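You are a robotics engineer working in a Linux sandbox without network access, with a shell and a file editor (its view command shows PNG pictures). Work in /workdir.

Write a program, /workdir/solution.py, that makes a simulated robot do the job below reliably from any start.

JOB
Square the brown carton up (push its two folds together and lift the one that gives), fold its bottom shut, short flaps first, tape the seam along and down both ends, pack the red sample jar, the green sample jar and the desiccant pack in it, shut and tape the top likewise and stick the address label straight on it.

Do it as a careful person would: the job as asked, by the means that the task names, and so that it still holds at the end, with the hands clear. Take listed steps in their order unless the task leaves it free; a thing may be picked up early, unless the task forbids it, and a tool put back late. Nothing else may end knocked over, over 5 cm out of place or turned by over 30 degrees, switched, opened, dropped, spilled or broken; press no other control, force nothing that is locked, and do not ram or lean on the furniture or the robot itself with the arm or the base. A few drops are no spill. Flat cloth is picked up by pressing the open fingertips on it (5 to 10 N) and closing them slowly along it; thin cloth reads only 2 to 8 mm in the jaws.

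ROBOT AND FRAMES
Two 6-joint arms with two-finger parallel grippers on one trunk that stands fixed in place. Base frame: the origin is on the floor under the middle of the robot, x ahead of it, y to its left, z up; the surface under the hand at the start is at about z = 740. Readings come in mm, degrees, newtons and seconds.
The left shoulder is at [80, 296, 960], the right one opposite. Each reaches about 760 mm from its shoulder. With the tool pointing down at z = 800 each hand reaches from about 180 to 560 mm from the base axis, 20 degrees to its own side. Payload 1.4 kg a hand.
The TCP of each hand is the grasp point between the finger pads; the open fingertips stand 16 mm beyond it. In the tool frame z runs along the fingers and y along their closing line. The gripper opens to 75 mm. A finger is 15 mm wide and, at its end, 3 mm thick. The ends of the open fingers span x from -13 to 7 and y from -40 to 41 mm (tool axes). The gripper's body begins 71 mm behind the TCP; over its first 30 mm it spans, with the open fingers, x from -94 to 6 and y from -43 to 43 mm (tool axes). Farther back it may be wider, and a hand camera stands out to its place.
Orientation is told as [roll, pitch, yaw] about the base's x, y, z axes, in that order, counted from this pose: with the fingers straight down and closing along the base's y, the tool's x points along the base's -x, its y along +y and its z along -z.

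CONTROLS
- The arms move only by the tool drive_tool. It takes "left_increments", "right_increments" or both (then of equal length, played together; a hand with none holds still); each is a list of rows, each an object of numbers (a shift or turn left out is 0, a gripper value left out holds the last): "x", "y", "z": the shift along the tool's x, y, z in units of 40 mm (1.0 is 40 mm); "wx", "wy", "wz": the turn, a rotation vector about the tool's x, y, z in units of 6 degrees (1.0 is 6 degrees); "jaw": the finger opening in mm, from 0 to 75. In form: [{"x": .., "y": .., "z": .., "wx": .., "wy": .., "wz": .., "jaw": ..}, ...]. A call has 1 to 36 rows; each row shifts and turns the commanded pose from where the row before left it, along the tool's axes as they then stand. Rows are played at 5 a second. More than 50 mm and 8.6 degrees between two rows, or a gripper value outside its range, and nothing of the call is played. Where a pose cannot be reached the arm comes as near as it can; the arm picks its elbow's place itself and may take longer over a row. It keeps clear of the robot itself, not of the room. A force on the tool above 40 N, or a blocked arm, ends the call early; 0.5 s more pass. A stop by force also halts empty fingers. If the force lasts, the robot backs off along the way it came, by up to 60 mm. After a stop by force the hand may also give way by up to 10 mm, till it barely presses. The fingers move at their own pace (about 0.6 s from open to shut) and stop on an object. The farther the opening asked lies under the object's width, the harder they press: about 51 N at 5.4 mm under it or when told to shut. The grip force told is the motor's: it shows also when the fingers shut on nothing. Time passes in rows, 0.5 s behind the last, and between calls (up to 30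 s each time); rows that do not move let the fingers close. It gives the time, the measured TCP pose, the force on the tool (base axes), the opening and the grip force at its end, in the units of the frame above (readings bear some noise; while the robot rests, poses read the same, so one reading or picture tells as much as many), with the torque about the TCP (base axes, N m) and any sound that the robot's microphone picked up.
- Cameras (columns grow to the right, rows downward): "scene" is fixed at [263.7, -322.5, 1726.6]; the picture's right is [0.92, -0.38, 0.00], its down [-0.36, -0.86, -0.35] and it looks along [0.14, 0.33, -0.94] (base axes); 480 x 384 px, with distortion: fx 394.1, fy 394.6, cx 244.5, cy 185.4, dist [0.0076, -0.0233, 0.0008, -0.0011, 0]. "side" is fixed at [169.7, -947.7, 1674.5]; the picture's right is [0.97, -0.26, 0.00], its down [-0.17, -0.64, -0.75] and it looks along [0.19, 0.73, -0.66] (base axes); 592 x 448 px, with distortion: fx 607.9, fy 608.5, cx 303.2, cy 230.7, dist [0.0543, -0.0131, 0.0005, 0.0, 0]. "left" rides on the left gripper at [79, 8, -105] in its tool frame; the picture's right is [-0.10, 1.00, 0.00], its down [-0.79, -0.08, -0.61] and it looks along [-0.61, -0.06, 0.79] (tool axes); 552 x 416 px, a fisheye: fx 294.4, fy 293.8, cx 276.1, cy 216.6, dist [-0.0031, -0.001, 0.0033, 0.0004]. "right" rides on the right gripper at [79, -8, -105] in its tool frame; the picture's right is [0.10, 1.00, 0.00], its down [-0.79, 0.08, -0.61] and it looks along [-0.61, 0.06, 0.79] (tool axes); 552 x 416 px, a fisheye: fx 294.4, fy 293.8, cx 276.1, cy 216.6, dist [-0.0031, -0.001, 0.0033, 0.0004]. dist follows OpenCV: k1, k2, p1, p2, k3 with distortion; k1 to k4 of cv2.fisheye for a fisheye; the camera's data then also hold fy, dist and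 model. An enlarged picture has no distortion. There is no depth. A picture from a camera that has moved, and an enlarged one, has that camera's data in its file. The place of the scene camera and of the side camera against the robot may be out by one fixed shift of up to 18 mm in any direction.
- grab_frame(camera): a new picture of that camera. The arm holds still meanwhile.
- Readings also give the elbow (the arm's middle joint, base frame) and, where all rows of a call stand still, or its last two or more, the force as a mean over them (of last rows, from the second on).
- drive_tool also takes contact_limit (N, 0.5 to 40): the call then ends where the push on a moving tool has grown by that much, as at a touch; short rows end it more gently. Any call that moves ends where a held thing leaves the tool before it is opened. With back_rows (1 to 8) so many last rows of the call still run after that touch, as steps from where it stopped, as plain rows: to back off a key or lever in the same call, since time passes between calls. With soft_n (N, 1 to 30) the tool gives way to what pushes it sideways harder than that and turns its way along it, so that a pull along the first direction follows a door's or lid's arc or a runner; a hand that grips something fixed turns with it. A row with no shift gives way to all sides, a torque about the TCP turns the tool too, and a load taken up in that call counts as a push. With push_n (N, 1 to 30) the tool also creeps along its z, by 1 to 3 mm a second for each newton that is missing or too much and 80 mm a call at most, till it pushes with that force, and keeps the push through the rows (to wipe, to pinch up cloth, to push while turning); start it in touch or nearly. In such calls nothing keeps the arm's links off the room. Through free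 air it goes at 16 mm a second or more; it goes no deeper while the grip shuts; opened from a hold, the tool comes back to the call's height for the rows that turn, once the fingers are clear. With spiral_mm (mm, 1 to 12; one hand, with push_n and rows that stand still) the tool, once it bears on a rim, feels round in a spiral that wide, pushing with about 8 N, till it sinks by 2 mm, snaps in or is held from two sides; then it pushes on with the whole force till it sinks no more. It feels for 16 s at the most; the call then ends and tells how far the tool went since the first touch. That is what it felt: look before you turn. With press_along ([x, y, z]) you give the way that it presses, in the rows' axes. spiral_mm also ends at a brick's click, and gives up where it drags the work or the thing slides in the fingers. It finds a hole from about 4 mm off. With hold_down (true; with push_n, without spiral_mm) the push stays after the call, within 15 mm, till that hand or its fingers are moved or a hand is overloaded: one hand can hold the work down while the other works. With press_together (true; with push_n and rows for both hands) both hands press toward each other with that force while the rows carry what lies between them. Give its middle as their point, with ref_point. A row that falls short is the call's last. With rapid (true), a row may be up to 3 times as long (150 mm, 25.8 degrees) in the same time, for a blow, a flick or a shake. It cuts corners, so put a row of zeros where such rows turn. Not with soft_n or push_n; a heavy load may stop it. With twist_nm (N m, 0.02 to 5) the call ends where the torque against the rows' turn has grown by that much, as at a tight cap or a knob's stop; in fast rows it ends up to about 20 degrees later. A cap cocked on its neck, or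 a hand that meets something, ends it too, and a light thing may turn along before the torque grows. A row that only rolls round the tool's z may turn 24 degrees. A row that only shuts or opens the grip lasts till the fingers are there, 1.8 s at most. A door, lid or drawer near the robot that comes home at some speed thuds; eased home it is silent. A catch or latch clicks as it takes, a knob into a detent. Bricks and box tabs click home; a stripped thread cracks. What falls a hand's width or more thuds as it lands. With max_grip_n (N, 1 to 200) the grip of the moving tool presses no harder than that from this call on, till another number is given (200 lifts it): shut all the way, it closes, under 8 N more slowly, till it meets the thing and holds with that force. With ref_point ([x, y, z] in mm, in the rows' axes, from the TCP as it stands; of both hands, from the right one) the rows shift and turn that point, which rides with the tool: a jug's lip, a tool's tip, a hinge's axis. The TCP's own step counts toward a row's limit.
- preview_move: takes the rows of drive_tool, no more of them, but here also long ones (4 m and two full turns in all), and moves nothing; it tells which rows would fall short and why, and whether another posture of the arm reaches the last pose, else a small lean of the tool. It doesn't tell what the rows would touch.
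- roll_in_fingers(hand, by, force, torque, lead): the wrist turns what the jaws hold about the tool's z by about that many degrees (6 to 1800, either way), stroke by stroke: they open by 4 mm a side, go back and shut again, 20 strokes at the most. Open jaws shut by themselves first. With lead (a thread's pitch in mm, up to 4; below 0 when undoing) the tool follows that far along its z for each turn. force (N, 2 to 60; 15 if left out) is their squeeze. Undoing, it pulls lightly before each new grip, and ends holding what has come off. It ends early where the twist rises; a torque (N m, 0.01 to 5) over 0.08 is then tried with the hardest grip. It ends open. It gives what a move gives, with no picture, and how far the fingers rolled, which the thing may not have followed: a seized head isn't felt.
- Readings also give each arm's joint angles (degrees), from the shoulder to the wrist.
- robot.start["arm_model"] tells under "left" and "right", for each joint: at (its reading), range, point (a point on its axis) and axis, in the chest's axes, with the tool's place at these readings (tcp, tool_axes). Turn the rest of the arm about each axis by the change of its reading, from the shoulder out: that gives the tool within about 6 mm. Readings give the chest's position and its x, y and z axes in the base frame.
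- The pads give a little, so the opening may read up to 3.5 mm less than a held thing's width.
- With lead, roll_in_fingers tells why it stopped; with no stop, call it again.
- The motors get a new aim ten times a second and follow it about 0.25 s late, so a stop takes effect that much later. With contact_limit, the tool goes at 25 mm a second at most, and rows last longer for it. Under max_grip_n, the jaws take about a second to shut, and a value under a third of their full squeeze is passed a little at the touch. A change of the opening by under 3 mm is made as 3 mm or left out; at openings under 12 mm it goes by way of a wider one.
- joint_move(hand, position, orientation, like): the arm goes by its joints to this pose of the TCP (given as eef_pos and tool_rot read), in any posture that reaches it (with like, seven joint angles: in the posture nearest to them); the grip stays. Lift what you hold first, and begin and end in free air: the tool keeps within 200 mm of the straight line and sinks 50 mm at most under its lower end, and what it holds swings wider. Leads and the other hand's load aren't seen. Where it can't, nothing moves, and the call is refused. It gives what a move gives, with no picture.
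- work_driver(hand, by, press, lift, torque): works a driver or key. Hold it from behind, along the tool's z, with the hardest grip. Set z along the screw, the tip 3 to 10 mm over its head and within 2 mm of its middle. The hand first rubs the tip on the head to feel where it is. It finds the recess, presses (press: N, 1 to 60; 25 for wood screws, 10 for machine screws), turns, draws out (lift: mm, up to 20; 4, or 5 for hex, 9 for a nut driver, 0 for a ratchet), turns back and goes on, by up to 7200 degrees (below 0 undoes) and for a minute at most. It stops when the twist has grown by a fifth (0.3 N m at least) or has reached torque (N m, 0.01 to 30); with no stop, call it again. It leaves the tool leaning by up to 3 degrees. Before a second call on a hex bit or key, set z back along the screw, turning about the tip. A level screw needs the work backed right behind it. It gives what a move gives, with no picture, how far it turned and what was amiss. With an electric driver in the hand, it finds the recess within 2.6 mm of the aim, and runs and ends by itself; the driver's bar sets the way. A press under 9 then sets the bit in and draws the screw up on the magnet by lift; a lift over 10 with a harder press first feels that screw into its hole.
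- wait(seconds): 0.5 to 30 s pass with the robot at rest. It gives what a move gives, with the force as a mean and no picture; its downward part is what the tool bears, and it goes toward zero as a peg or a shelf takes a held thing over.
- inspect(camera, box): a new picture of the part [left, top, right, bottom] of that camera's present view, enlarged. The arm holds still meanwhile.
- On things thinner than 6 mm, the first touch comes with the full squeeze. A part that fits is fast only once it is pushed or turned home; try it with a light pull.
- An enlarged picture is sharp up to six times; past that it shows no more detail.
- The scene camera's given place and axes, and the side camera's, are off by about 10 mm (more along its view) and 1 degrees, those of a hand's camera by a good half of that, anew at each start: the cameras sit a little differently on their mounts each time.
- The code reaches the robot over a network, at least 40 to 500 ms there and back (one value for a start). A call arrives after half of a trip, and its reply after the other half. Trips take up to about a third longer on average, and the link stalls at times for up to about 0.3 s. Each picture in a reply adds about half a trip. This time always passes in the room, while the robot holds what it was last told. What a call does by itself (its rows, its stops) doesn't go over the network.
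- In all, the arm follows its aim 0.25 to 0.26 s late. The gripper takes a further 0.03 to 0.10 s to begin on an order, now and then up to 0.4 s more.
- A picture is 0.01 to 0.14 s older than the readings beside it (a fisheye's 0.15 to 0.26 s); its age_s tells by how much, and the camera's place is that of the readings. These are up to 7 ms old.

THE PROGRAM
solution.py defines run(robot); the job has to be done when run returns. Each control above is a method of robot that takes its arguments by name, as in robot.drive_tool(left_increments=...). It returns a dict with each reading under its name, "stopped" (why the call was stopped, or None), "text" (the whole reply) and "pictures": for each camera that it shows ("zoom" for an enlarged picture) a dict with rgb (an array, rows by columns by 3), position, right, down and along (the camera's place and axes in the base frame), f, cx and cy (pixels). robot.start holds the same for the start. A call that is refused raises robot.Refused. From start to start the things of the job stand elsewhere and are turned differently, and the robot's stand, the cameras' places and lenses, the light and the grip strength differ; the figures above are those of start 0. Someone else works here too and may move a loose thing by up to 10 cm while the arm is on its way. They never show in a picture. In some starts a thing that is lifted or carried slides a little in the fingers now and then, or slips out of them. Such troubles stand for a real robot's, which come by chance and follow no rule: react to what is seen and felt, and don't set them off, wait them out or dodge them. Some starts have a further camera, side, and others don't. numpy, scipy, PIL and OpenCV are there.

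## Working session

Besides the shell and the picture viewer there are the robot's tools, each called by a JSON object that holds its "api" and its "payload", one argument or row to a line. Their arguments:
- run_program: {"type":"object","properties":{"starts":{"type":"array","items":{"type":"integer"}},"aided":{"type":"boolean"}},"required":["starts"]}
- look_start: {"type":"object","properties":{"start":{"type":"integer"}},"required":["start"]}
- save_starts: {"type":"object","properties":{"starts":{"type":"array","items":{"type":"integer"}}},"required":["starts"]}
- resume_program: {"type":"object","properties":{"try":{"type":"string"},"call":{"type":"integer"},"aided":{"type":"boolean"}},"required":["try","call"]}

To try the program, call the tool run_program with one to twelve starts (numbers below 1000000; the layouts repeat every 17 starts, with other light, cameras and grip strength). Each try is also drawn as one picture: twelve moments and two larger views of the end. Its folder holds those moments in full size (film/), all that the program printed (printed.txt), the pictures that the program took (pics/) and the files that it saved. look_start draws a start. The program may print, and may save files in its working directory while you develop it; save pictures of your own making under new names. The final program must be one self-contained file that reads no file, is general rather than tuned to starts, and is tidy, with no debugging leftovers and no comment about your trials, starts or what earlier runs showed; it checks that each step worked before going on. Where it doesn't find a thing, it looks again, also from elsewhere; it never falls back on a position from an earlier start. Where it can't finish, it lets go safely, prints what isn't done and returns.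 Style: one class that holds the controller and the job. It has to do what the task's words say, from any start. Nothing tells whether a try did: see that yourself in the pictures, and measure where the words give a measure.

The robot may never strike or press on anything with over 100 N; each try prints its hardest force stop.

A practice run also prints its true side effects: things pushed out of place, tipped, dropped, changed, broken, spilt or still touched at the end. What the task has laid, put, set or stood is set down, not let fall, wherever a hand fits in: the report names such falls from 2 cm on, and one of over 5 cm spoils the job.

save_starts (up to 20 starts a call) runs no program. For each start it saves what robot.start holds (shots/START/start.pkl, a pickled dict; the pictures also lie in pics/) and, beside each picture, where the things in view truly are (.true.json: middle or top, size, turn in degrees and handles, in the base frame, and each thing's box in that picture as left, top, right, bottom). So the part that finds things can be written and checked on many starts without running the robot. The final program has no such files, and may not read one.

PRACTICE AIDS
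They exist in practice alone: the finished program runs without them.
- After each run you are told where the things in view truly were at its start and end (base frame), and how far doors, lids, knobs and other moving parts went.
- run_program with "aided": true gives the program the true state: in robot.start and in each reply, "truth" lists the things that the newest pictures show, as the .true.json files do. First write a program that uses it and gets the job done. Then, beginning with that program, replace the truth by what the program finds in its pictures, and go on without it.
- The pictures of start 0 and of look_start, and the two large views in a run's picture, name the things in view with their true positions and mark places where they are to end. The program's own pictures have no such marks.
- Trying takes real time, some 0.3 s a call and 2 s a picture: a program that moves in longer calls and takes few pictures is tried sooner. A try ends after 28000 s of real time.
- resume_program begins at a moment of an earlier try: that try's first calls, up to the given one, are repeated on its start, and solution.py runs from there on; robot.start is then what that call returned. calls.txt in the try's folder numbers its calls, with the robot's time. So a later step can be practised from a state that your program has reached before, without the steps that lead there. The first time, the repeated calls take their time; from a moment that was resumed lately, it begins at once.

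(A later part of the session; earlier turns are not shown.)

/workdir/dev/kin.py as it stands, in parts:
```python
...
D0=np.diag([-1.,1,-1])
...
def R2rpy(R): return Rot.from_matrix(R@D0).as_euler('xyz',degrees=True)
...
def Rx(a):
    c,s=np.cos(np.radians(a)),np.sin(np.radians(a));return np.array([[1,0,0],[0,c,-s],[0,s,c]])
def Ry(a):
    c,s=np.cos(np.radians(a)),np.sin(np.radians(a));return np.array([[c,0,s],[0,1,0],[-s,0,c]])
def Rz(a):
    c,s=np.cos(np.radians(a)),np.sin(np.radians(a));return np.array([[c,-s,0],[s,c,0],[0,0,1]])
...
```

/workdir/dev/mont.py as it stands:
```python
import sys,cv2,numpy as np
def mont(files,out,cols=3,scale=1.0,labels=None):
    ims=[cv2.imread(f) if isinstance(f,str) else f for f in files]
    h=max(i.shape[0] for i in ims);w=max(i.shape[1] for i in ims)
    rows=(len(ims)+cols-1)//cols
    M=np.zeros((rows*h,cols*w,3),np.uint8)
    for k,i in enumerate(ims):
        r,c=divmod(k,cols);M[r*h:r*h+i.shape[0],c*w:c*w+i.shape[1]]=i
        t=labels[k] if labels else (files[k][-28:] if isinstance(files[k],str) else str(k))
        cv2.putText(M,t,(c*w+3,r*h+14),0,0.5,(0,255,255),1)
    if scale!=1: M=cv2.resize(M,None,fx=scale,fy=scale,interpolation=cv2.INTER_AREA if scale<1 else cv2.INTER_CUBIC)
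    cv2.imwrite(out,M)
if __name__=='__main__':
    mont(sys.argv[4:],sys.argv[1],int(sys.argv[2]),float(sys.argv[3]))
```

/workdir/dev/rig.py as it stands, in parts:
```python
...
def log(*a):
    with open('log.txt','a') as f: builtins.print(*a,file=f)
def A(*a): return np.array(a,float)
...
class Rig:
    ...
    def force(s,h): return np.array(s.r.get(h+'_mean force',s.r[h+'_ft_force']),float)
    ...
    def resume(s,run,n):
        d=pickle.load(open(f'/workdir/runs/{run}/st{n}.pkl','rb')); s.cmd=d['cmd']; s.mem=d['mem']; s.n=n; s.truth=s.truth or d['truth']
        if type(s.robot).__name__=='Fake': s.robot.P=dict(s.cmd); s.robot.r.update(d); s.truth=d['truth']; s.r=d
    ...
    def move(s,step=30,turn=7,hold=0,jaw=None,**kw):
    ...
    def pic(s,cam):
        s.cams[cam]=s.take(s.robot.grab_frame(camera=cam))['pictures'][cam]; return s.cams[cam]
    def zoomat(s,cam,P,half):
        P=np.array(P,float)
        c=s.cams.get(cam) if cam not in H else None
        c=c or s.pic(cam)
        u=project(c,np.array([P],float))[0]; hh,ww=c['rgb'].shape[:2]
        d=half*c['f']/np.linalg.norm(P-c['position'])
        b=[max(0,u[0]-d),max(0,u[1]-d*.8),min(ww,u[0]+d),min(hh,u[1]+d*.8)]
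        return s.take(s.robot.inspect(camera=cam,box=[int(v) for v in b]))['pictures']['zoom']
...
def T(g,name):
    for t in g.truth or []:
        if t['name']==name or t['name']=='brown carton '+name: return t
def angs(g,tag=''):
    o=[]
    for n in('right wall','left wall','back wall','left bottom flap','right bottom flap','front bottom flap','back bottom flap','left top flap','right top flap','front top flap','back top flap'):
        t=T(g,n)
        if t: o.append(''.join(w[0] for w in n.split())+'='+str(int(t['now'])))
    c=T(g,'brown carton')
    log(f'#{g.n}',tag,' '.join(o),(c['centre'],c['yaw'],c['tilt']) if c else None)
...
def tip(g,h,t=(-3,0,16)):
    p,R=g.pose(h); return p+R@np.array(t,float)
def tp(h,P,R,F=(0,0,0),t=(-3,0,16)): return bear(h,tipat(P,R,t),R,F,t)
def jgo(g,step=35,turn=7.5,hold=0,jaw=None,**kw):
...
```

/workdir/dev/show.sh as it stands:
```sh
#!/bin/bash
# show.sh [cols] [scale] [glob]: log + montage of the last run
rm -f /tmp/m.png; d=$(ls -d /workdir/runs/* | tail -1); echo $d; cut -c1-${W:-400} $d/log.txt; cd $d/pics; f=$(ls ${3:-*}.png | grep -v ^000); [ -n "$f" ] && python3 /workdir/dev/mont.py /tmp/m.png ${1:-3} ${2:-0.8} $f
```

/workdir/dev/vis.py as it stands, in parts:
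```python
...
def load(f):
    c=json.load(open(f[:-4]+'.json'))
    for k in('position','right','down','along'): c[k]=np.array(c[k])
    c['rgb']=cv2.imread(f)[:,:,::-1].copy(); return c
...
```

View /tmp/m.png

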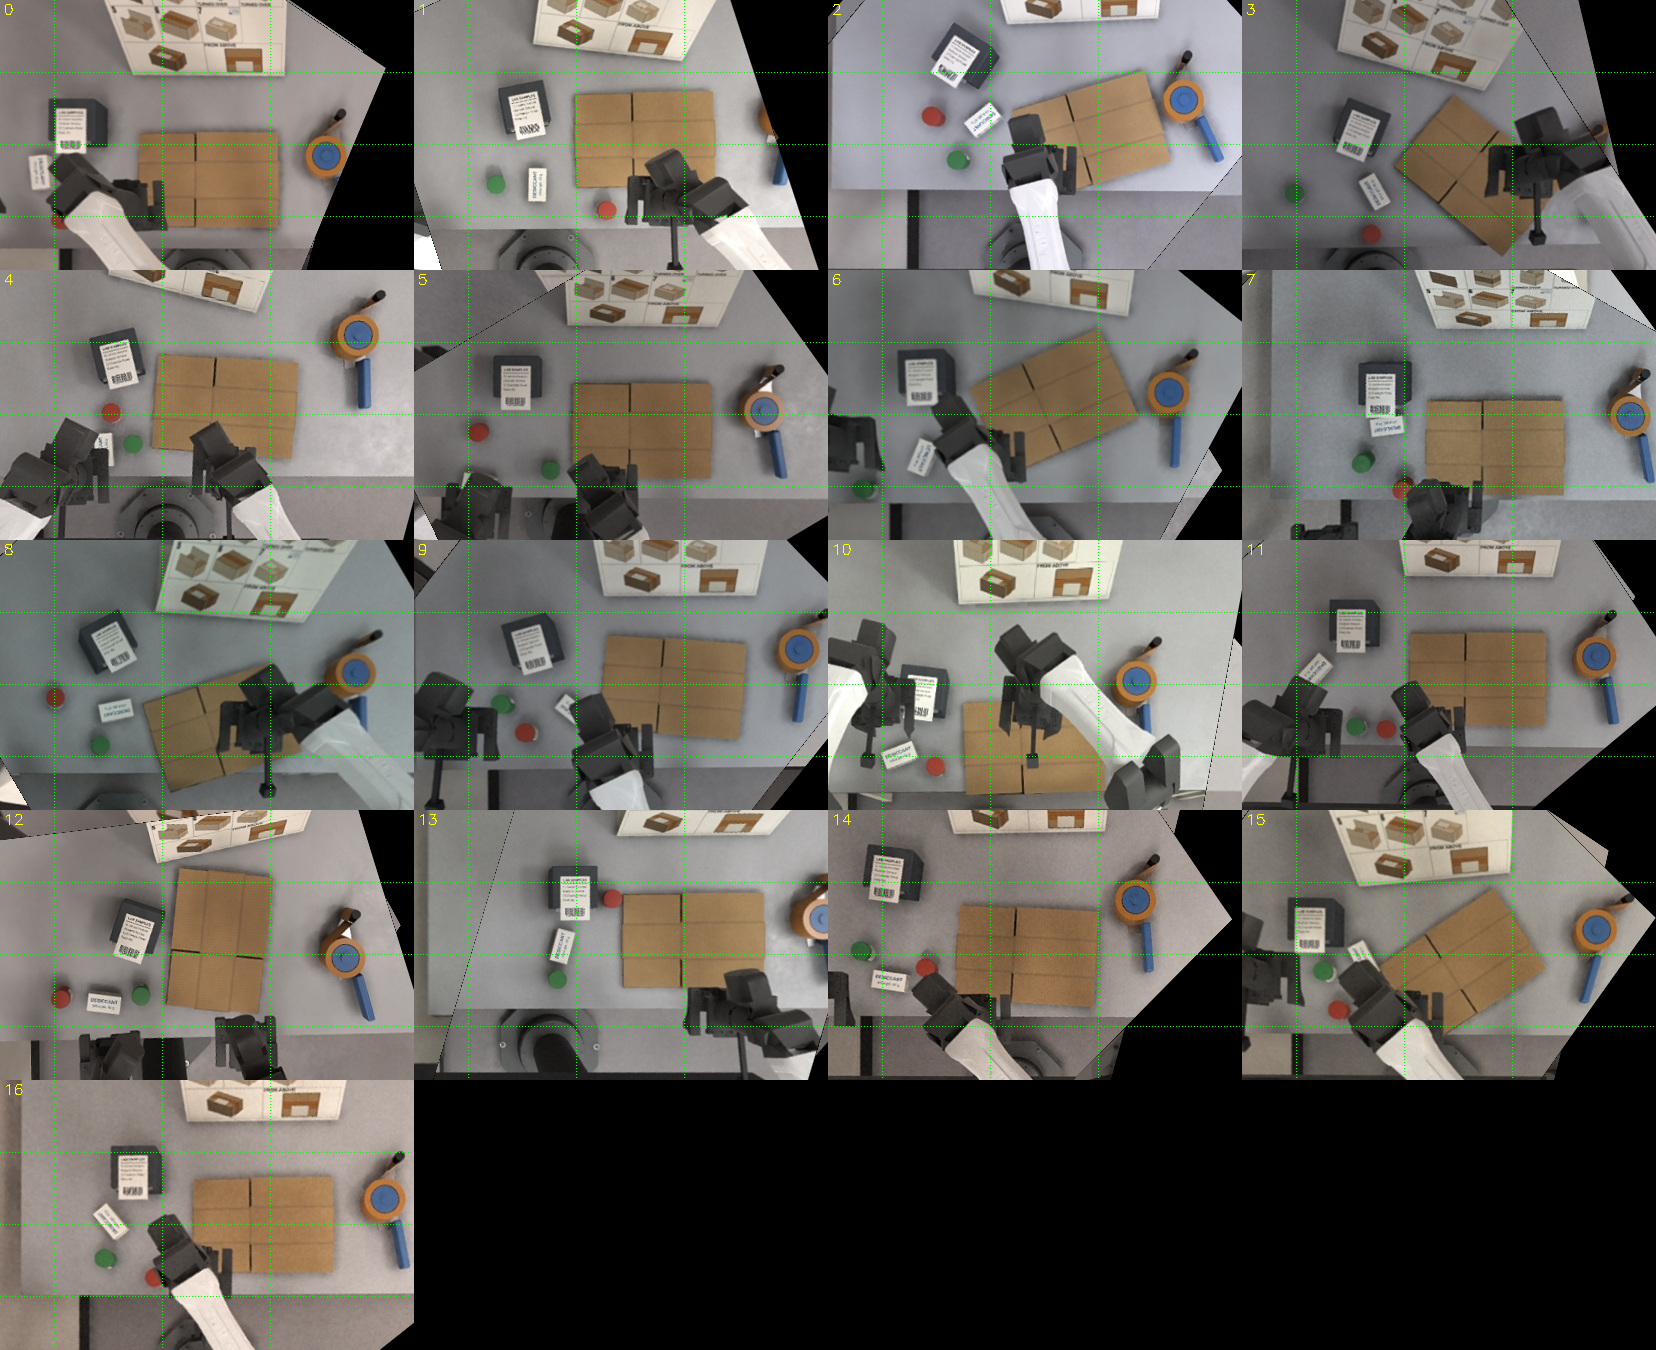

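```bash
cd /workdir
cat > solution.py <<'E'
import sys; sys.path.insert(0,'/workdir/dev')
from rig import *
def cs(a): return np.cos(np.radians(a)),np.sin(np.radians(a))
def run(robot):
    g=Rig(robot)
    c=T(g,'brown carton')['centre']; x=c[0]; yl=c[1]+115; yr=c[1]-275; yh=c[1]-115
    RL=Ry(-8)@Rx(-35)@D0; RR=D0
    g.move(right=tp('right',[x,yr-20,775],RR),left=tp('left',[x,yl+18,780],RL),jaw=0)
    g.move(right=tp('right',[x,yr-20,732],RR),left=tp('left',[x,yl+18,738],RL),step=6,hold=1)
    zl=tip(g,'left')[2]; zr=tip(g,'right')[2]
    def go(F,P,R,RL=RL,Fz=0,**k):
        g.move(right=tp('right',P,R,[0,F,-Fz]),left=tp('left',[x,yl+3,zl],RL,[0,-F,-3]),**k)
        g.pic('scene'); log(F,tip(g,'left'),g.force('left'),tip(g,'right'),g.force('right')); angs(g)
    go(3,[x,yr-3,zr+2],RR,step=6)
    go(16,[x,yr-3,zr+6],RR,step=10)
    go(18,[x,yr-3,zr+18],RR,step=4)
    RL2=Ry(-8)@Rx(-55)@D0
    for a,F in ((15,15),(30,8),(50,4),(70,3),(90,3),(105,3),(120,3)):
        c_,s_=cs(a); go(F,[x,yh-158*c_-5*s_,zr+150*s_],Rx(min(a/3,35))@D0,RL if a<40 else RL2,Fz=F*.3*s_,step=12)
    g.zoomat('scene',[x,-70,800],250)
    for a in (100,70,50):
        c_,s_=cs(a); go(0,[x,yh-158*c_-5*s_,zr+150*s_],Rx(25)@D0,RL2,step=12)
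    g.move(right=[(g.cmd['right'][0]+A(0,-30,80),None),tp('right',[x,-200,950],Rx(10)@D0)],left=[(g.cmd['left'][0]+A(0,10,30),None),(g.cmd['left'][0]+A(0,80,160),None)])
    g.zoomat('side',[x,-70,800],250); angs(g)
E
python3 dev/dry.py
```

```text
calls 31 margins {'left': np.float64(7.099257549207522), 'right': np.float64(9.271126046953512)}
```

{"api": "run_program", "payload": {
  "starts": [0],
  "aided": true
}}

```text
start 0: the program ran to its end; ended at 32 s after 31 calls; force stops 0; side effects: none; picture: runs/020_start0/film.png
truly, at the start (base frame, mm): brown carton middle [412.0, -70.0, 742.0], turned -90.0 degrees; red sample jar middle [300.0, 237.0, 760.0], turned 121.0 degrees; brown carton inside top [367.0, -70.0, 823.0], turned -90.0 degrees; green sample jar middle [424.0, 189.0, 760.0], turned -6.0 degrees; desiccant pack middle [430.0, 304.0, 752.0], turned -174.0 degrees; address label middle [527.0, 190.0, 815.0], turned -90.0 degrees; brown carton left bottom flap middle [325.0, -35.0, 748.0], turned to 0.0 degrees (shut 90.0, open 0.0); brown carton front bottom flap middle [321.0, -70.0, 742.0], turned to 0.0 degrees (shut 90.0, open 0.0); brown carton left wall middle [412.0, -35.0, 748.0], turned to 2.0 degrees (shut 90.0, open 0.0); brown carton back bottom flap middle [321.0, -230.0, 751.0], turned to 0.0 degrees (shut 90.0, open 0.0); brown carton right bottom flap middle [324.0, -265.0, 745.0], turned to -0.0 degrees (shut 90.0, open 0.0); brown carton back wall middle [412.0, -230.0, 751.0], turned to 178.0 degrees (shut 90.0, open 0.0); brown carton left top flap middle [499.0, -35.0, 748.0], turned to 0.0 degrees (shut 90.0, open 0.0); brown carton front top flap middle [503.0, -70.0, 742.0], turned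 to 0.0 degrees (shut 90.0, open 0.0); brown carton right wall middle [412.0, -265.0, 745.0], turned to 2.0 degrees (shut 90.0, open 0.0); brown carton back top flap middle [503.0, -230.0, 751.0], turned to 0.0 degrees (shut 90.0, open 0.0)
truly, at the end (base frame, mm): brown carton middle [411.0, 12.0, 742.0], turned -93.0 degrees; red sample jar middle [300.0, 237.0, 760.0], turned 121.0 degrees; brown carton inside top [366.0, 14.0, 823.0], turned -93.0 degrees; green sample jar middle [424.0, 189.0, 760.0], turned -6.0 degrees; desiccant pack middle [430.0, 304.0, 752.0], turned -174.0 degrees; address label middle [527.0, 190.0, 815.0], turned -90.0 degrees; brown carton left wall middle [413.0, 47.0, 748.0], turned to 2.0 degrees (shut 90.0, open 0.0); brown carton left bottom flap middle [325.0, 51.0, 748.0], turned to 0.0 degrees (shut 90.0, open 0.0); label feeder middle [553.0, 190.0, 777.0], turned -90.0 degrees; brown carton left top flap middle [500.0, 43.0, 748.0], turned to 0.0 degrees (shut 90.0, open 0.0); brown carton front bottom flap middle [320.0, 16.0, 742.0], turned to 0.0 degrees (shut 90.0, open 0.0); brown carton back wall middle [403.0, -148.0, 751.0], turned to 178.0 degrees (shut 90.0, open 0.0); brown carton right wall middle [402.0, -183.0, 745.0], turned to 2.0 degrees (shut 90.0, open 0.0); brown carton front top flap middle [502.0, 8.0, 742.0], turned to 0.0 degrees (shut 90.0, open 0.0); brown carton right top flap middle [489.0, -187.0, 745.0], turned to -0.0 degrees (shut 90.0, open 0.0); brown carton back top flap middle [495.0, -152.0, 751.0], turned to 0.0 degrees (shut 90.0, open 0.0)
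truly, parts that move: brown carton left bottom flap turns from 90 (shut) to 0 (open) degrees: 0 at the start, 0 to 0 on the way, 0 at the end; brown carton front bottom flap turns from 90 (shut) to 0 (open) degrees: 0 at the start, 0 to 0 on the way, 0 at the end; brown carton left wall turns from 90 (shut) to 0 (open) degrees: 2 at the start, 2 to 2 on the way, 2 at the end; brown carton back bottom flap turns from 90 (shut) to 0 (open) degrees: 0 at the start, 0 to 0 on the way, 0 at the end; brown carton right bottom flap turns from 90 (shut) to 0 (open) degrees: -0 at the start, -0 to -0 on the way, -0 at the end; brown carton back wall turns from 90 (shut) to 0 (open) degrees: 178 at the start, 178 to 178 on the way, 178 at the end; brown carton left top flap turns from 90 (shut) to 0 (open) degrees: 0 at the start, 0 to 0 on the way, 0 at the end; brown carton front top flap turns from 90 (shut) to 0 (open) degrees: 0 at the start, 0 to 0 on the way, 0 at the end
```

```bash
cd /workdir; dev/show.sh 2 0.9 '*zoom'
```

```text
/workdir/runs/020_start0
3 [409.8  45.6 757.7] [-2.6  2.   0.6] [ 414.8 -339.4  738.9] [ 3.  -1.3  0. ]
#4  rw=2 lw=2 bw=178 lbf=0 rbf=0 fbf=0 ltf=0 rtf=0 btf=0 ([411.0, -61.0, 742.0], -90.0, 0)
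16 [403.3  -5.8 785.1] [-2.4  1.2 -0.5] [ 400.1 -270.9  746.9] [ 3.6 -0.6 -1.5]
#6  rw=2 lw=2 bw=178 lbf=0 rbf=0 fbf=0 bbf=0 ltf=0 rtf=0 ftf=0 ([411.0, 4.0, 742.0], -93.0, 0)
18 [405.5 -15.4 793.1] [-1.2  0.8  1.5] [ 394.1 -259.4  758.6] [ 3.7 -1.1 -2. ]
#8  rw=2 lw=2 bw=178 lbf=0 rbf=0 fbf=0 bbf=0 ltf=0 rtf=0 ftf=0 ([412.0, 10.0, 742.0], -93.0, 0)
15 [405.3  -8.8 788.3] [-2.   0.5 -0.2] [ 394.9 -263.5  779.2] [-3.3  0.9 -0.9]
#10  rw=2 lw=2 bw=178 lbf=0 rbf=0 fbf=0 bbf=0 ltf=0 rtf=0 ftf=0 ([412.0, 10.0, 742.0], -93.0, 0)
8 [411.7  17.4 772.4] [-1.  -0.8  1.6] [ 402.2 -282.9  811.6] [ 5.   0.2 -3.8]
#12  rw=2 lw=2 bw=178 lbf=0 rbf=0 fbf=0 ltf=0 rtf=0 ftf=0 btf=0 ([412.0, 10.0, 742.0], -93.0, 0)
4 [411.2  40.6 757.1] [ 1.3 -0.8 -0.1] [ 405.3 -274.1  848.1] [-0.7 -0.5 -2.5]
#14  rw=2 lw=2 bw=178 lbf=0 rbf=0 fbf=0 ltf=0 rtf=0 ftf=0 btf=0 ([412.0, 11.0, 742.0], -93.0, 0)
3 [410.8  41.5 756.8] [ 0.9 -0.7  2.8] [ 408.2 -233.   874. ] [ 5.1 -0.2 -1.7]
#16  rw=2 lw=2 bw=178 lbf=0 rbf=0 fbf=0 ltf=0 rtf=0 ftf=0 btf=0 ([412.0, 11.0, 742.0], -93.0, 0)
3 [410.8  41.5 756.8] [ 1.5 -1.   2. ] [ 410.1 -181.2  885.7] [ 2.6 -1.  -0.5]
#18  rw=2 lw=2 bw=178 lbf=0 rbf=0 fbf=0 ltf=0 rtf=0 ftf=0 btf=0 ([412.0, 11.0, 742.0], -93.0, 0)
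3 [410.8  41.6 756.8] [ 1.2 -0.5  2.2] [ 412.1 -140.9  886.2] [ 1.3  0.  -0.3]
#20  rw=2 lw=2 bw=178 lbf=0 fbf=0 bbf=0 ltf=0 rtf=0 ftf=0 btf=0 ([412.0, 11.0, 742.0], -93.0, 0)
3 [410.7  41.7 756.8] [ 1.3 -0.1  2.5] [ 412.9 -101.3  876.6] [3.2 0.3 1.4]
#22  rw=2 lw=2 bw=178 lbf=0 fbf=0 bbf=0 ltf=0 rtf=0 ftf=0 btf=0 ([412.0, 11.0, 742.0], -93.0, 0)
0 [412.4  45.6 756.1] [ 1.5 -0.5  2.4] [ 407.8 -159.9  879.9] [-1.1  0.8 -1.3]
#25  rw=2 lw=2 bw=178 lbf=0 fbf=0 bbf=0 ltf=0 rtf=0 ftf=0 btf=0 ([412.0, 11.0, 742.0], -93.0, 0)
0 [412.3  45.7 756. ] [ 1.2 -0.4  1.7] [ 410.4 -241.6  878.6] [-3.4  0.4 -0.9]
#27  rw=2 lw=2 bw=178 lbf=0 rbf=0 fbf=0 ltf=0 rtf=0 ftf=0 btf=0 ([412.0, 11.0, 742.0], -93.0, 0)
0 [412.3  45.8 756. ] [ 0.5 -0.1  2.5] [ 412.1 -286.9  856.5] [-0.9  0.9  0.8]
#29  rw=2 lw=2 bw=178 lbf=0 rbf=0 fbf=0 ltf=0 rtf=0 ftf=0 btf=0 ([412.0, 11.0, 742.0], -93.0, 0)
#31  rw=2 lw=2 bw=178 lbf=0 fbf=0 ltf=0 rtf=0 ftf=0 btf=0 ([411.0, 12.0, 742.0], -93.0, 0)
```

```bash
cd /workdir; head -4 runs/012_start0/log.txt; cd dev; python3 - <<'E'
from rig import *
for n in(1,2,3):
    d=pickle.load(open(f'../runs/020_start0/st{n}.pkl','rb'))
    for h in H: print(n,h,d[h+'_eef_pos'],d[h+'_tool_rot'],d['cmd'][h][0],R2rpy(d['cmd'][h][1]),d[h+'_ft_force'],d['stopped'])
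E
cd ../runs/020_start0; ls film; python3 ../../dev/mont.py /tmp/m.png 2 1 $(ls film/* | sed -n '2,3p')
```

```text
3 [407.7  46.8 745.1] [-1.8  3.   1.8] [ 414.8 -347.   738.9] [ 1.7 -3.6 -0.5]
 rw=2 lw=2 bw=178 lbf=0 rbf=0 bbf=0 ltf=0 rtf=0 btf=0 ([411.0, -69.0, 742.0], -90.0, 0)
16 [406.9  43.2 747. ] [-0.5 14.9  1.3] [ 412.8 -341.1  739.9] [  3.5 -15.3  -2.1]
 rw=2 lw=2 bw=177 lbf=0 rbf=0 bbf=0 ltf=0 rtf=0 btf=0 ([405.0, -68.0, 742.0], -89.0, 0)
1 left [405.7, 75.2, 794.9] [-34.6, -8.1, 0.2] [407.2  72.2 792.6] [-35.  -8.   0.] [-3.1, 1.3, 1.3] None
1 right [407.8, -366.6, 793.9] [-0.4, -0.1, 0.1] [ 409. -365.  791.] [-0.  0.  0.] [-3.4, 1.1, 1.7] None
2 left [408.4, 73.8, 768.2] [-34.7, -8.2, 0.3] [407.2  72.2 750.6] [-35.  -8.  -0.] [-7.2, 3.7, 11.3] None
2 right [412.2, -366.9, 753.6] [-0.5, -0.7, 0.1] [ 409. -365.  748.] [0. 0. 0.] [0.7, 0.5, 3.6] None
3 left [405.0, 54.8, 770.3] [-34.9, -8.2, -0.4] [402.  52. 764.] [-35.3  -7.5  -0.7] [-2.6, 2.0, 0.6] None
3 right [411.7, -339.9, 754.9] [1.6, -0.2, 0.1] [ 407.4 -333.5  755.4] [3.2 0.4 0. ] [3.0, -1.3, 0.0] None
00_0s.png
01_6s.png
02_10s.png
03_12s.png
04_13s.png
05_16s.png
06_18s.png
07_22s.png
08_23s.png
09_26s.png
10_30s.png
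11_32s.png
```

View /tmp/m.png

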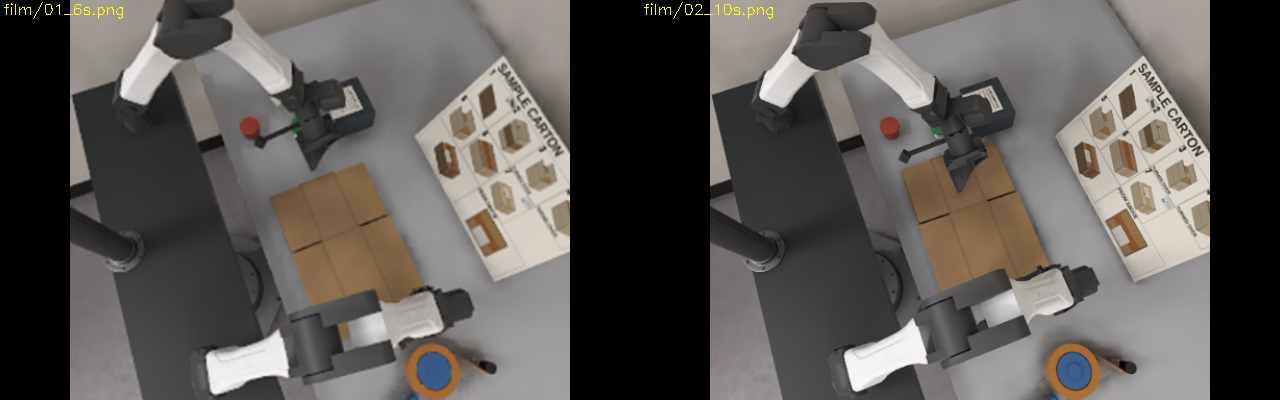

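```bash
cd /workdir; python3 - <<'E'
import cv2,json,numpy as np
for cam in('left','right','scene'):
    a=cv2.imread(f'runs/012_start0/pics/000_{cam}.png',0).astype(np.float32)
    for r in('011','014','020'):
        b=cv2.imread(f'runs/{r}_start0/pics/000_{cam}.png',0).astype(np.float32)
        j=json.load(open(f'runs/{r}_start0/pics/000_{cam}.json'))
        print(cam,r,np.round(cv2.phaseCorrelate(a[:180],b[:180])[0],2),abs(a-b).mean().round(2),j['position'])
E
cat runs/012_start0/calls.txt | head -4; head -4 runs/020_start0/calls.txt; head -3 runs/011_start0/log.txt; cd runs/012_start0;  python3 ../../dev/mont.py /tmp/m.png 2 1 $(ls film/* | sed -n '2,3p')
```

```text
left 011 [0. 0.] 0.0 [229.5, 254.8, 1130.9]
left 014 [0. 0.] 0.0 [229.5, 254.8, 1130.9]
left 020 [0. 0.] 0.0 [229.5, 254.8, 1130.9]
right 011 [0. 0.] 0.0 [190.3, -53.4, 1061.1]
right 014 [0. 0.] 0.0 [190.3, -53.4, 1061.1]
right 020 [0. 0.] 0.0 [190.3, -53.4, 1061.1]
scene 011 [0. 0.] 0.0 [263.7, -322.5, 1726.6]
scene 014 [0. 0.] 0.0 [263.7, -322.5, 1726.6]
scene 020 [0. 0.] 0.0 [263.7, -322.5, 1726.6]
1 3.2 s drive_tool
2 5.7 s drive_tool
3 7.5 s drive_tool
4 9.6 s drive_tool
1 3.2 s drive_tool
2 5.7 s drive_tool
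3 7.5 s drive_tool
4 7.7 s grab_frame
variant 35 0 [413.6  64.  745. ] [ 415.8 -366.8  737.8]
3 2 [407.7  46.8 745.1] [-1.7  3.2  2. ] [ 414.9 -347.   738.9] [ 2.4 -3.8 -0.7]
 rw=2 lw=2 bw=178 lbf=0 rbf=0 bbf=0 ltf=0 rtf=0 btf=0 ([411.0, -69.0, 742.0], -90.0, 0)
```

```bash
cd /workdir; sed -i "s/RL=Ry(-8)@Rx(-35)@D0/RL=Ry(-25)@Rx(-35)@D0/; s/RL2=Ry(-8)@Rx(-55)@D0/RL2=Ry(-30)@Rx(-52)@D0/; s/x=c\[0\]; /x=c[0]-15; /" solution.py; python3 dev/dry.py
```

```text
calls 31 margins {'left': np.float64(8.334018098369114), 'right': np.float64(10.877392254619494)}
```

{"api": "run_program", "payload": {
  "starts": [0],
  "aided": true
}}

```text
start 0: the program ran to its end; ended at 33 s after 31 calls; force stops 0; side effects: none; picture: runs/021_start0/film.png
truly, at the start (base frame, mm): brown carton middle [412.0, -70.0, 742.0], turned -90.0 degrees; red sample jar middle [300.0, 237.0, 760.0], turned 121.0 degrees; brown carton inside top [367.0, -70.0, 823.0], turned -90.0 degrees; green sample jar middle [424.0, 189.0, 760.0], turned -6.0 degrees; desiccant pack middle [430.0, 304.0, 752.0], turned -174.0 degrees; address label middle [527.0, 190.0, 815.0], turned -90.0 degrees; brown carton left bottom flap middle [325.0, -35.0, 748.0], turned to 0.0 degrees (shut 90.0, open 0.0); brown carton front bottom flap middle [321.0, -70.0, 742.0], turned to 0.0 degrees (shut 90.0, open 0.0); brown carton left wall middle [412.0, -35.0, 748.0], turned to 2.0 degrees (shut 90.0, open 0.0); brown carton back bottom flap middle [321.0, -230.0, 751.0], turned to 0.0 degrees (shut 90.0, open 0.0); brown carton right bottom flap middle [324.0, -265.0, 745.0], turned to -0.0 degrees (shut 90.0, open 0.0); brown carton back wall middle [412.0, -230.0, 751.0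], turned to 178.0 degrees (shut 90.0, open 0.0); brown carton left top flap middle [499.0, -35.0, 748.0], turned to 0.0 degrees (shut 90.0, open 0.0); brown carton front top flap middle [503.0, -70.0, 742.0], turned to 0.0 degrees (shut 90.0, open 0.0); brown carton right wall middle [412.0, -265.0, 745.0], turned to 2.0 degrees (shut 90.0, open 0.0); brown carton back top flap middle [503.0, -230.0, 751.0], turned to 0.0 degrees (shut 90.0, open 0.0)
truly, at the end (base frame, mm): brown carton middle [398.0, -69.0, 742.0], turned -95.0 degrees; red sample jar middle [300.0, 237.0, 760.0], turned 121.0 degrees; brown carton inside top [354.0, -66.0, 823.0], turned -95.0 degrees; green sample jar middle [424.0, 189.0, 760.0], turned -6.0 degrees; desiccant pack middle [430.0, 304.0, 752.0], turned -174.0 degrees; address label middle [527.0, 190.0, 815.0], turned -90.0 degrees; brown carton back wall middle [391.0, -151.0, 883.0], turned to 120.8 degrees (shut 90.0, open 0.0); brown carton back top flap middle [482.0, -159.0, 883.0], turned to 0.0 degrees (shut 90.0, open 0.0); brown carton back bottom flap middle [300.0, -143.0, 883.0], turned to 0.0 degrees (shut 90.0, open 0.0); brown carton right wall middle [385.0, -226.0, 812.0], turned to 59.2 degrees (shut 90.0, open 0.0); brown carton left wall middle [405.0, 6.0, 813.0], turned to 59.2 degrees (shut 90.0, open 0.0); brown carton left bottom flap middle [318.0, 13.0, 813.0], turned to 0.0 degrees (shut 90.0, open 0.0); brown carton right top flap middle [472.0, -234.0, 811.0], turned to -0.0 degrees (shut 90.0, open 0.0); brown carton right bottom flap middle [298.0, -219.0, 811.0], turned to -0.0 degrees (shut 90.0, open 0.0); brown carton left top flap middle [492.0, -1.0, 813.0], turned to 0.0 degrees (shut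 90.0, open 0.0); label feeder middle [553.0, 190.0, 777.0], turned -90.0 degrees
truly, parts that move: brown carton left bottom flap turns from 90 (shut) to 0 (open) degrees: 0 at the start, 0 to 0 on the way, 0 at the end; brown carton front bottom flap turns from 90 (shut) to 0 (open) degrees: 0 at the start, 0 to 0 on the way, 0 at the end; brown carton left wall turns from 90 (shut) to 0 (open) degrees: 2 at the start, 2 to 123.3 on the way, 59.2 at the end; brown carton back bottom flap turns from 90 (shut) to 0 (open) degrees: 0 at the start, 0 to 0 on the way, 0 at the end; brown carton right bottom flap turns from 90 (shut) to 0 (open) degrees: -0 at the start, -0 to -0 on the way, -0 at the end; brown carton back wall turns from 90 (shut) to 0 (open) degrees: 178 at the start, 56.7 to 178 on the way, 120.8 at the end; brown carton left top flap turns from 90 (shut) to 0 (open) degrees: 0 at the start, 0 to 0 on the way, 0 at the end; brown carton front top flap turns from 90 (shut) to 0 (open) degrees: 0 at the start, 0 to 1.2 on the way, 1.2 at the end
```

```bash
cd /workdir; W=130 dev/show.sh 2 0.9 '*zoom'
```

```text
/workdir/runs/021_start0
3 [390.5  46.5 745.8] [-1.3  3.3  2.4] [ 399. -347.  739.] [ 0.3 -3.7 -0.8]
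#4  rw=2 lw=2 bw=178 lbf=0 rbf=0 fbf=0 bbf=0 ltf=0 rtf=0 ([412.0, -69.0, 742.0], -90.0, 0)
16 [389.6  43.  747.8] [-2.6 15.4  3.6] [ 397.4 -341.7  740.3] [  1.  -14.7  -1.6]
#6  rw=2 lw=2 bw=178 lbf=0 rbf=0 fbf=0 bbf=0 ltf=0 rtf=0 ([411.0, -69.0, 742.0], -90.0, 0)
18 [389.6  42.4 748.2] [-1.4 17.7  3.1] [ 398.4 -340.1  751.7] [  0.7 -16.1  -2. ]
#8  rw=6 lw=6 bw=173 lbf=0 rbf=0 fbf=0 bbf=0 ltf=0 rtf=0 ([412.0, -69.0, 742.0], -90.0, 0)
15 [389.7  43.4 747.6] [-1.5 14.6  4. ] [ 398.7 -337.   772.2] [  1.9 -12.7   0. ]
#10  rw=13 lw=13 bw=166 lbf=0 rbf=0 fbf=0 bbf=0 ltf=0 rtf=0 ([411.0, -69.0, 742.0], -90.0, 0)
8 [390.1  45.2 746.8] [-1.2  6.9  1.6] [ 392.4 -328.2  807. ] [ 4.9 -8.1 -0.8]
#12  rw=27 lw=27 bw=152 lbf=0 rbf=0 fbf=0 bbf=0 ltf=0 rtf=0 btf=0 ([408.0, -69.0, 742.0], -90.0, 0)
4 [390.   48.1 747.4] [-1.4  5.   6. ] [ 393.6 -298.3  849.1] [ 3.2 -5.1  0.6]
#14  rw=46 lw=46 bw=134 lbf=0 rbf=0 fbf=0 bbf=0 ltf=0 rtf=0 btf=0 ([406.0, -68.0, 744.0], -90.0, 1)
3 [390.   48.3 747.4] [-1.3  3.1  4.8] [ 393.6 -244.5  875.7] [-0.3 -2.4  0.7]
#16  rw=68 lw=68 bw=111 lbf=0 rbf=0 fbf=0 bbf=0 ltf=0 rtf=0 btf=0 ([406.0, -69.0, 744.0], -90.0, 1)
3 [390.   48.3 747.4] [-0.3  3.   6.1] [ 396.5 -189.9  884.4] [ 4.6 -3.6  0.5]
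#18  rw=82 lw=82 bw=97 lbf=0 rbf=0 fbf=0 bbf=0 ltf=0 rtf=0 btf=0 ([407.0, -69.0, 758.0], -89.0, 5)
3 [390.   48.3 747.3] [-1.7  3.6  5.8] [ 398.3 -148.   884.7] [ 1.1 -2.3  1.6]
#20  rw=103 lw=103 bw=76 lbf=0 rbf=0 fbf=0 bbf=0 ltf=0 rtf=0 ftf=0 ([407.0, -69.0, 762.0], -90.0, 7)
3 [392.6  51.6 747.1] [0.2 5.  3.9] [ 397.  -122.6  873. ] [-1.7 -7.8  3.7]
#22  rw=123 lw=123 bw=56 lbf=0 rbf=0 fbf=0 bbf=0 ltf=0 rtf=0 btf=0 ([398.0, -79.0, 749.0], -96.0, 3)
0 [393.2  52.  746.8] [0.6 2.8 4.3] [ 391.7 -162.   878.7] [-0.2  0.3 -1.6]
#25  rw=101 lw=101 bw=78 lbf=0 rbf=0 fbf=0 bbf=0 ltf=0 rtf=0 btf=0 ([397.0, -70.0, 742.0], -96.0, 0)
0 [393.1  52.  746.7] [-0.4  4.   6.7] [ 394.7 -243.8  878. ] [ 0.3  1.2 -1.5]
#27  rw=69 lw=69 bw=110 lbf=0 rbf=0 fbf=0 bbf=0 ltf=0 rtf=0 btf=0 ([398.0, -69.0, 742.0], -95.0, 0)
0 [393.1  52.  746.7] [-1.2  4.2  5.9] [ 396.7 -289.8  855.2] [-1.2  0.8  1.2]
#29  rw=59 lw=59 bw=120 lbf=0 rbf=0 fbf=0 ltf=0 rtf=0 ftf=1 btf=0 ([398.0, -69.0, 742.0], -95.0, 0)
#31  rw=59 lw=59 bw=120 lbf=0 rbf=0 bbf=0 ltf=0 rtf=0 btf=0 ([398.0, -69.0, 742.0], -95.0, 0)
```

```bash
cd /workdir
cat >> dev/rig.py <<'E'
def cs(a): return np.cos(np.radians(a)),np.sin(np.radians(a))
def aim(hd,pitch,roll=0):
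    "tool pointing at heading hd, pitch deg from straight down, rolled about own z"
    return Rz(hd)@Ry(-pitch)@D0@Rz(roll)
E
cat > solution.py <<'E'
import sys; sys.path.insert(0,'/workdir/dev')
from rig import *
def run(robot):
    g=Rig(robot); g.resume('021_start0',31)
    t=T(g,'brown carton'); hd=t['yaw']+90; C=Rz(hd); o=A(*t['centre'][:2],740)
    W=lambda a,b,z: o+C@A(a,b,z)
    RR=Rx(10)@D0
    def top(th,Fz,dz=0):
        c,s=cs(th); Fy=Fz*c/s+2.6*(th-59)/31 if Fz else 0
        return tp('right',W(-10,-75-160*c,6+160*s+dz),RR,C@A(0,Fy,-Fz))
    def flap(f,r=55,off=6):
        c,s=cs(f); return tp('left',W(-47-r*c-off*s,115-r*s+off*c,60),aim(hd-70+25*f/90,58,-90))
    g.move(right=top(59,0,15)); jgo(g,left=(flap(0,off=25)[0]+A(0,0,70),flap(0)[1])); g.move(left=flap(0,off=25))
    g.move(right=top(59,0,-2),step=5)
    for th,F in((62,3),(75,5),(90,8)):
        g.move(right=top(th,F),step=8); g.pic('scene'); log(tip(g,'right'),g.force('right')); angs(g)
    for f in(30,60,85,105):
        g.move(left=[flap(f-20),flap(f-10),flap(f)],step=8); g.zoomat('side',W(-60,0,80),200); log(tip(g,'left'),g.force('left')); angs(g)
    g.move(left=[flap(60),flap(0,off=30)]); g.zoomat('side',W(-60,0,80),200); angs(g)
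    g.move(right=top(90,0,30),step=8); g.zoomat('side',W(-60,0,80),200); angs(g)
E
python3 dev/dry.py; cd dev; python3 -c "
from rig import *
print(aim(-45,58,-90))"
```

```text
calls 22 margins {'left': np.float64(20.57764290237236), 'right': np.float64(17.34797841517407)}
[[-0.7 -0.4  0.6]
 [-0.7  0.4 -0.6]
 [-0.  -0.8 -0.5]]
```

```bash
cd /workdir; sed -i 's/,58,-90))/,58,90))/' solution.py; python3 dev/dry.py
```

```text
UNREACHABLE left [308.   93.2 878.5] [  25.9   -7.4  165.2  -24.1   50.1 -121.5]
Traceback (most recent call last):
  File "/workdir/dev/dry.py", line 26, in <module>
    try: runpy.run_path('/workdir/solution.py')['run'](f)
         ~~~~~~~~~~~~~~~~~~~~~~~~~~~~~~~~~~~~~~~~~~~~~^^^
  File "/workdir/solution.py", line 13, in run
    g.move(right=top(59,0,15)); jgo(g,left=(flap(0,off=25)[0]+A(0,0,70),flap(0)[1])); g.move(left=flap(0,off=25))
                                ~~~^^^^^^^^^^^^^^^^^^^^^^^^^^^^^^^^^^^^^^^^^^^^^^^^^
  File "/workdir/dev/rig.py", line 122, in jgo
    if m<.5: log('UNREACHABLE',h,t[0],q); raise RuntimeError('unreachable')
                                          ^^^^^^^^^^^^^^^^^^^^^^^^^^^^^^^^^
RuntimeError: unreachable

calls 1 margins {'left': 99, 'right': np.float64(17.34797841517407)}
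```

```bash
cd /workdir; sed -i 's/,58,90))/,58,65+20*f\/90))/' solution.py; python3 dev/dry.py
```

```text
calls 22 margins {'left': np.float64(8.333059363859576), 'right': np.float64(17.34797841517407)}
```

{"api": "resume_program", "payload": {
  "try": "021_start0",
  "call": 31,
  "aided": true
}}

```text
start 0: the program ran to its end; ended at 58 s after 23 calls; force stops 0; side effects: none; picture: runs/022_start0/film.png
truly, at the start (base frame, mm): brown carton middle [412.0, -70.0, 742.0], turned -90.0 degrees; red sample jar middle [300.0, 237.0, 760.0], turned 121.0 degrees; brown carton inside top [367.0, -70.0, 823.0], turned -90.0 degrees; green sample jar middle [424.0, 189.0, 760.0], turned -6.0 degrees; desiccant pack middle [430.0, 304.0, 752.0], turned -174.0 degrees; address label middle [527.0, 190.0, 815.0], turned -90.0 degrees; brown carton left bottom flap middle [325.0, -35.0, 748.0], turned to 0.0 degrees (shut 90.0, open 0.0); brown carton front bottom flap middle [321.0, -70.0, 742.0], turned to 0.0 degrees (shut 90.0, open 0.0); brown carton left wall middle [412.0, -35.0, 748.0], turned to 2.0 degrees (shut 90.0, open 0.0); brown carton back bottom flap middle [321.0, -230.0, 751.0], turned to 0.0 degrees (shut 90.0, open 0.0); brown carton right bottom flap middle [324.0, -265.0, 745.0], turned to -0.0 degrees (shut 90.0, open 0.0); brown carton back wall middle [412.0, -230.0, 751.0], turned to 178.0 degrees (shut 90.0, open 0.0); brown carton left top flap middle [499.0, -35.0, 748.0], turned to 0.0 degrees (shut 90.0, open 0.0); brown carton front top flap middle [503.0, -70.0, 742.0], turned to 0.0 degrees (shut 90.0, open 0.0); brown carton right wall middle [412.0, -265.0, 745.0], turned to 2.0 degrees (shut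 90.0, open 0.0); brown carton back top flap middle [503.0, -230.0, 751.0], turned to 0.0 degrees (shut 90.0, open 0.0)
truly, at the end (base frame, mm): brown carton middle [401.0, -71.0, 742.0], turned -95.0 degrees; red sample jar middle [300.0, 237.0, 760.0], turned 121.0 degrees; brown carton inside top [357.0, -67.0, 823.0], turned -95.0 degrees; green sample jar middle [424.0, 189.0, 760.0], turned -6.0 degrees; desiccant pack middle [430.0, 304.0, 752.0], turned -174.0 degrees; address label middle [527.0, 190.0, 815.0], turned -90.0 degrees; brown carton back wall middle [391.0, -185.0, 857.0], turned to 135.8 degrees (shut 90.0, open 0.0); brown carton left bottom flap middle [320.0, -5.0, 801.0], turned to 0.4 degrees (shut 90.0, open 0.0); brown carton back bottom flap middle [300.0, -177.0, 857.0], turned to 0.0 degrees (shut 90.0, open 0.0); brown carton back top flap middle [482.0, -194.0, 857.0], turned to 0.0 degrees (shut 90.0, open 0.0); brown carton left wall middle [407.0, -12.0, 801.0], turned to 44.2 degrees (shut 90.0, open 0.0); brown carton right wall middle [386.0, -244.0, 798.0], turned to 44.2 degrees (shut 90.0, open 0.0); brown carton front bottom flap middle [310.0, -63.0, 742.0], turned to 0.0 degrees (shut 90.0, open 0.0); brown carton right bottom flap middle [299.0, -236.0, 798.0], turned to -0.0 degrees (shut 90.0, open 0.0); brown carton right top flap middle [473.0, -252.0, 798.0], turned to -0.0 degrees (shut 90.0, open 0.0); brown carton left top flap middle [494.0, -20.0, 801.0], turned to 0.0 degrees (shut 90.0, open 0.0)
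truly, parts that move: brown carton left bottom flap turns from 90 (shut) to 0 (open) degrees: 0 at the start, 0 to 0.4 on the way, 0.4 at the end; brown carton front bottom flap turns from 90 (shut) to 0 (open) degrees: 0 at the start, 0 to 0 on the way, 0 at the end; brown carton left wall turns from 90 (shut) to 0 (open) degrees: 2 at the start, 2 to 123.3 on the way, 44.2 at the end; brown carton back bottom flap turns from 90 (shut) to 0 (open) degrees: 0 at the start, 0 to 0 on the way, 0 at the end; brown carton right bottom flap turns from 90 (shut) to 0 (open) degrees: -0 at the start, -0 to -0 on the way, -0 at the end; brown carton back wall turns from 90 (shut) to 0 (open) degrees: 178 at the start, 56.7 to 178 on the way, 135.8 at the end; brown carton left top flap turns from 90 (shut) to 0 (open) degrees: 0 at the start, 0 to 0 on the way, 0 at the end; brown carton front top flap turns from 90 (shut) to 0 (open) degrees: 0 at the start, 0 to 1.2 on the way, 1.2 at the end
```

```bash
cd /workdir; W=130 dev/show.sh 3 0.8 '*zoom'
```

```text
/workdir/runs/022_start0
[ 373.7 -214.4  883. ] [-4.4 -1.2 -0.2]
#37  rw=56 lw=56 bw=123 lbf=0 rbf=0 fbf=0 bbf=0 ltf=0 rtf=0 btf=0 ([398.0, -68.0, 742.0], -95.0, 0)
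[ 380.  -176.6  893. ] [-3.3 -0.7 -1.7]
#39  rw=56 lw=56 bw=123 lbf=0 rbf=0 fbf=0 bbf=0 ltf=0 rtf=0 btf=0 ([398.0, -68.0, 742.0], -95.0, 0)
[ 381.4 -137.5  891.8] [-4.5 -1.8 -0.8]
#41  rw=56 lw=56 bw=123 lbf=0 rbf=0 fbf=0 bbf=0 ltf=0 rtf=0 btf=0 ([398.0, -68.0, 742.0], -95.0, 0)
[308.4  33.4 800.9] [-1.1  2.3  2.1]
#44  rw=56 lw=56 bw=123 lbf=0 rbf=0 fbf=0 bbf=0 ltf=0 rtf=0 btf=0 ([398.0, -68.0, 742.0], -95.0, 0)
[325.8   8.7 803.1] [-0.5  1.9  1.5]
#46  rw=51 lw=51 bw=128 lbf=0 rbf=0 fbf=0 bbf=0 ltf=0 rtf=0 btf=0 ([400.0, -69.0, 742.0], -95.0, 0)
[346.9  -3.3 803.6] [-0.9  2.3  4.6]
#48  rw=46 lw=46 bw=133 lbf=0 rbf=0 fbf=0 bbf=0 ltf=0 rtf=0 btf=0 ([403.0, -71.0, 742.0], -96.0, 0)
[365.9  -5.3 802.8] [-1.6  1.9  2.7]
#50  rw=45 lw=45 bw=134 lbf=0 rbf=0 fbf=0 bbf=0 ltf=0 rtf=0 btf=0 ([403.0, -71.0, 742.0], -96.0, 0)
#52  rw=44 lw=44 bw=135 lbf=0 rbf=0 fbf=0 bbf=0 ltf=0 rtf=0 btf=0 ([401.0, -71.0, 742.0], -95.0, 0)
#54  rw=44 lw=44 bw=135 lbf=0 rbf=0 fbf=0 bbf=0 ltf=0 rtf=0 btf=0 ([401.0, -71.0, 742.0], -95.0, 0)
```

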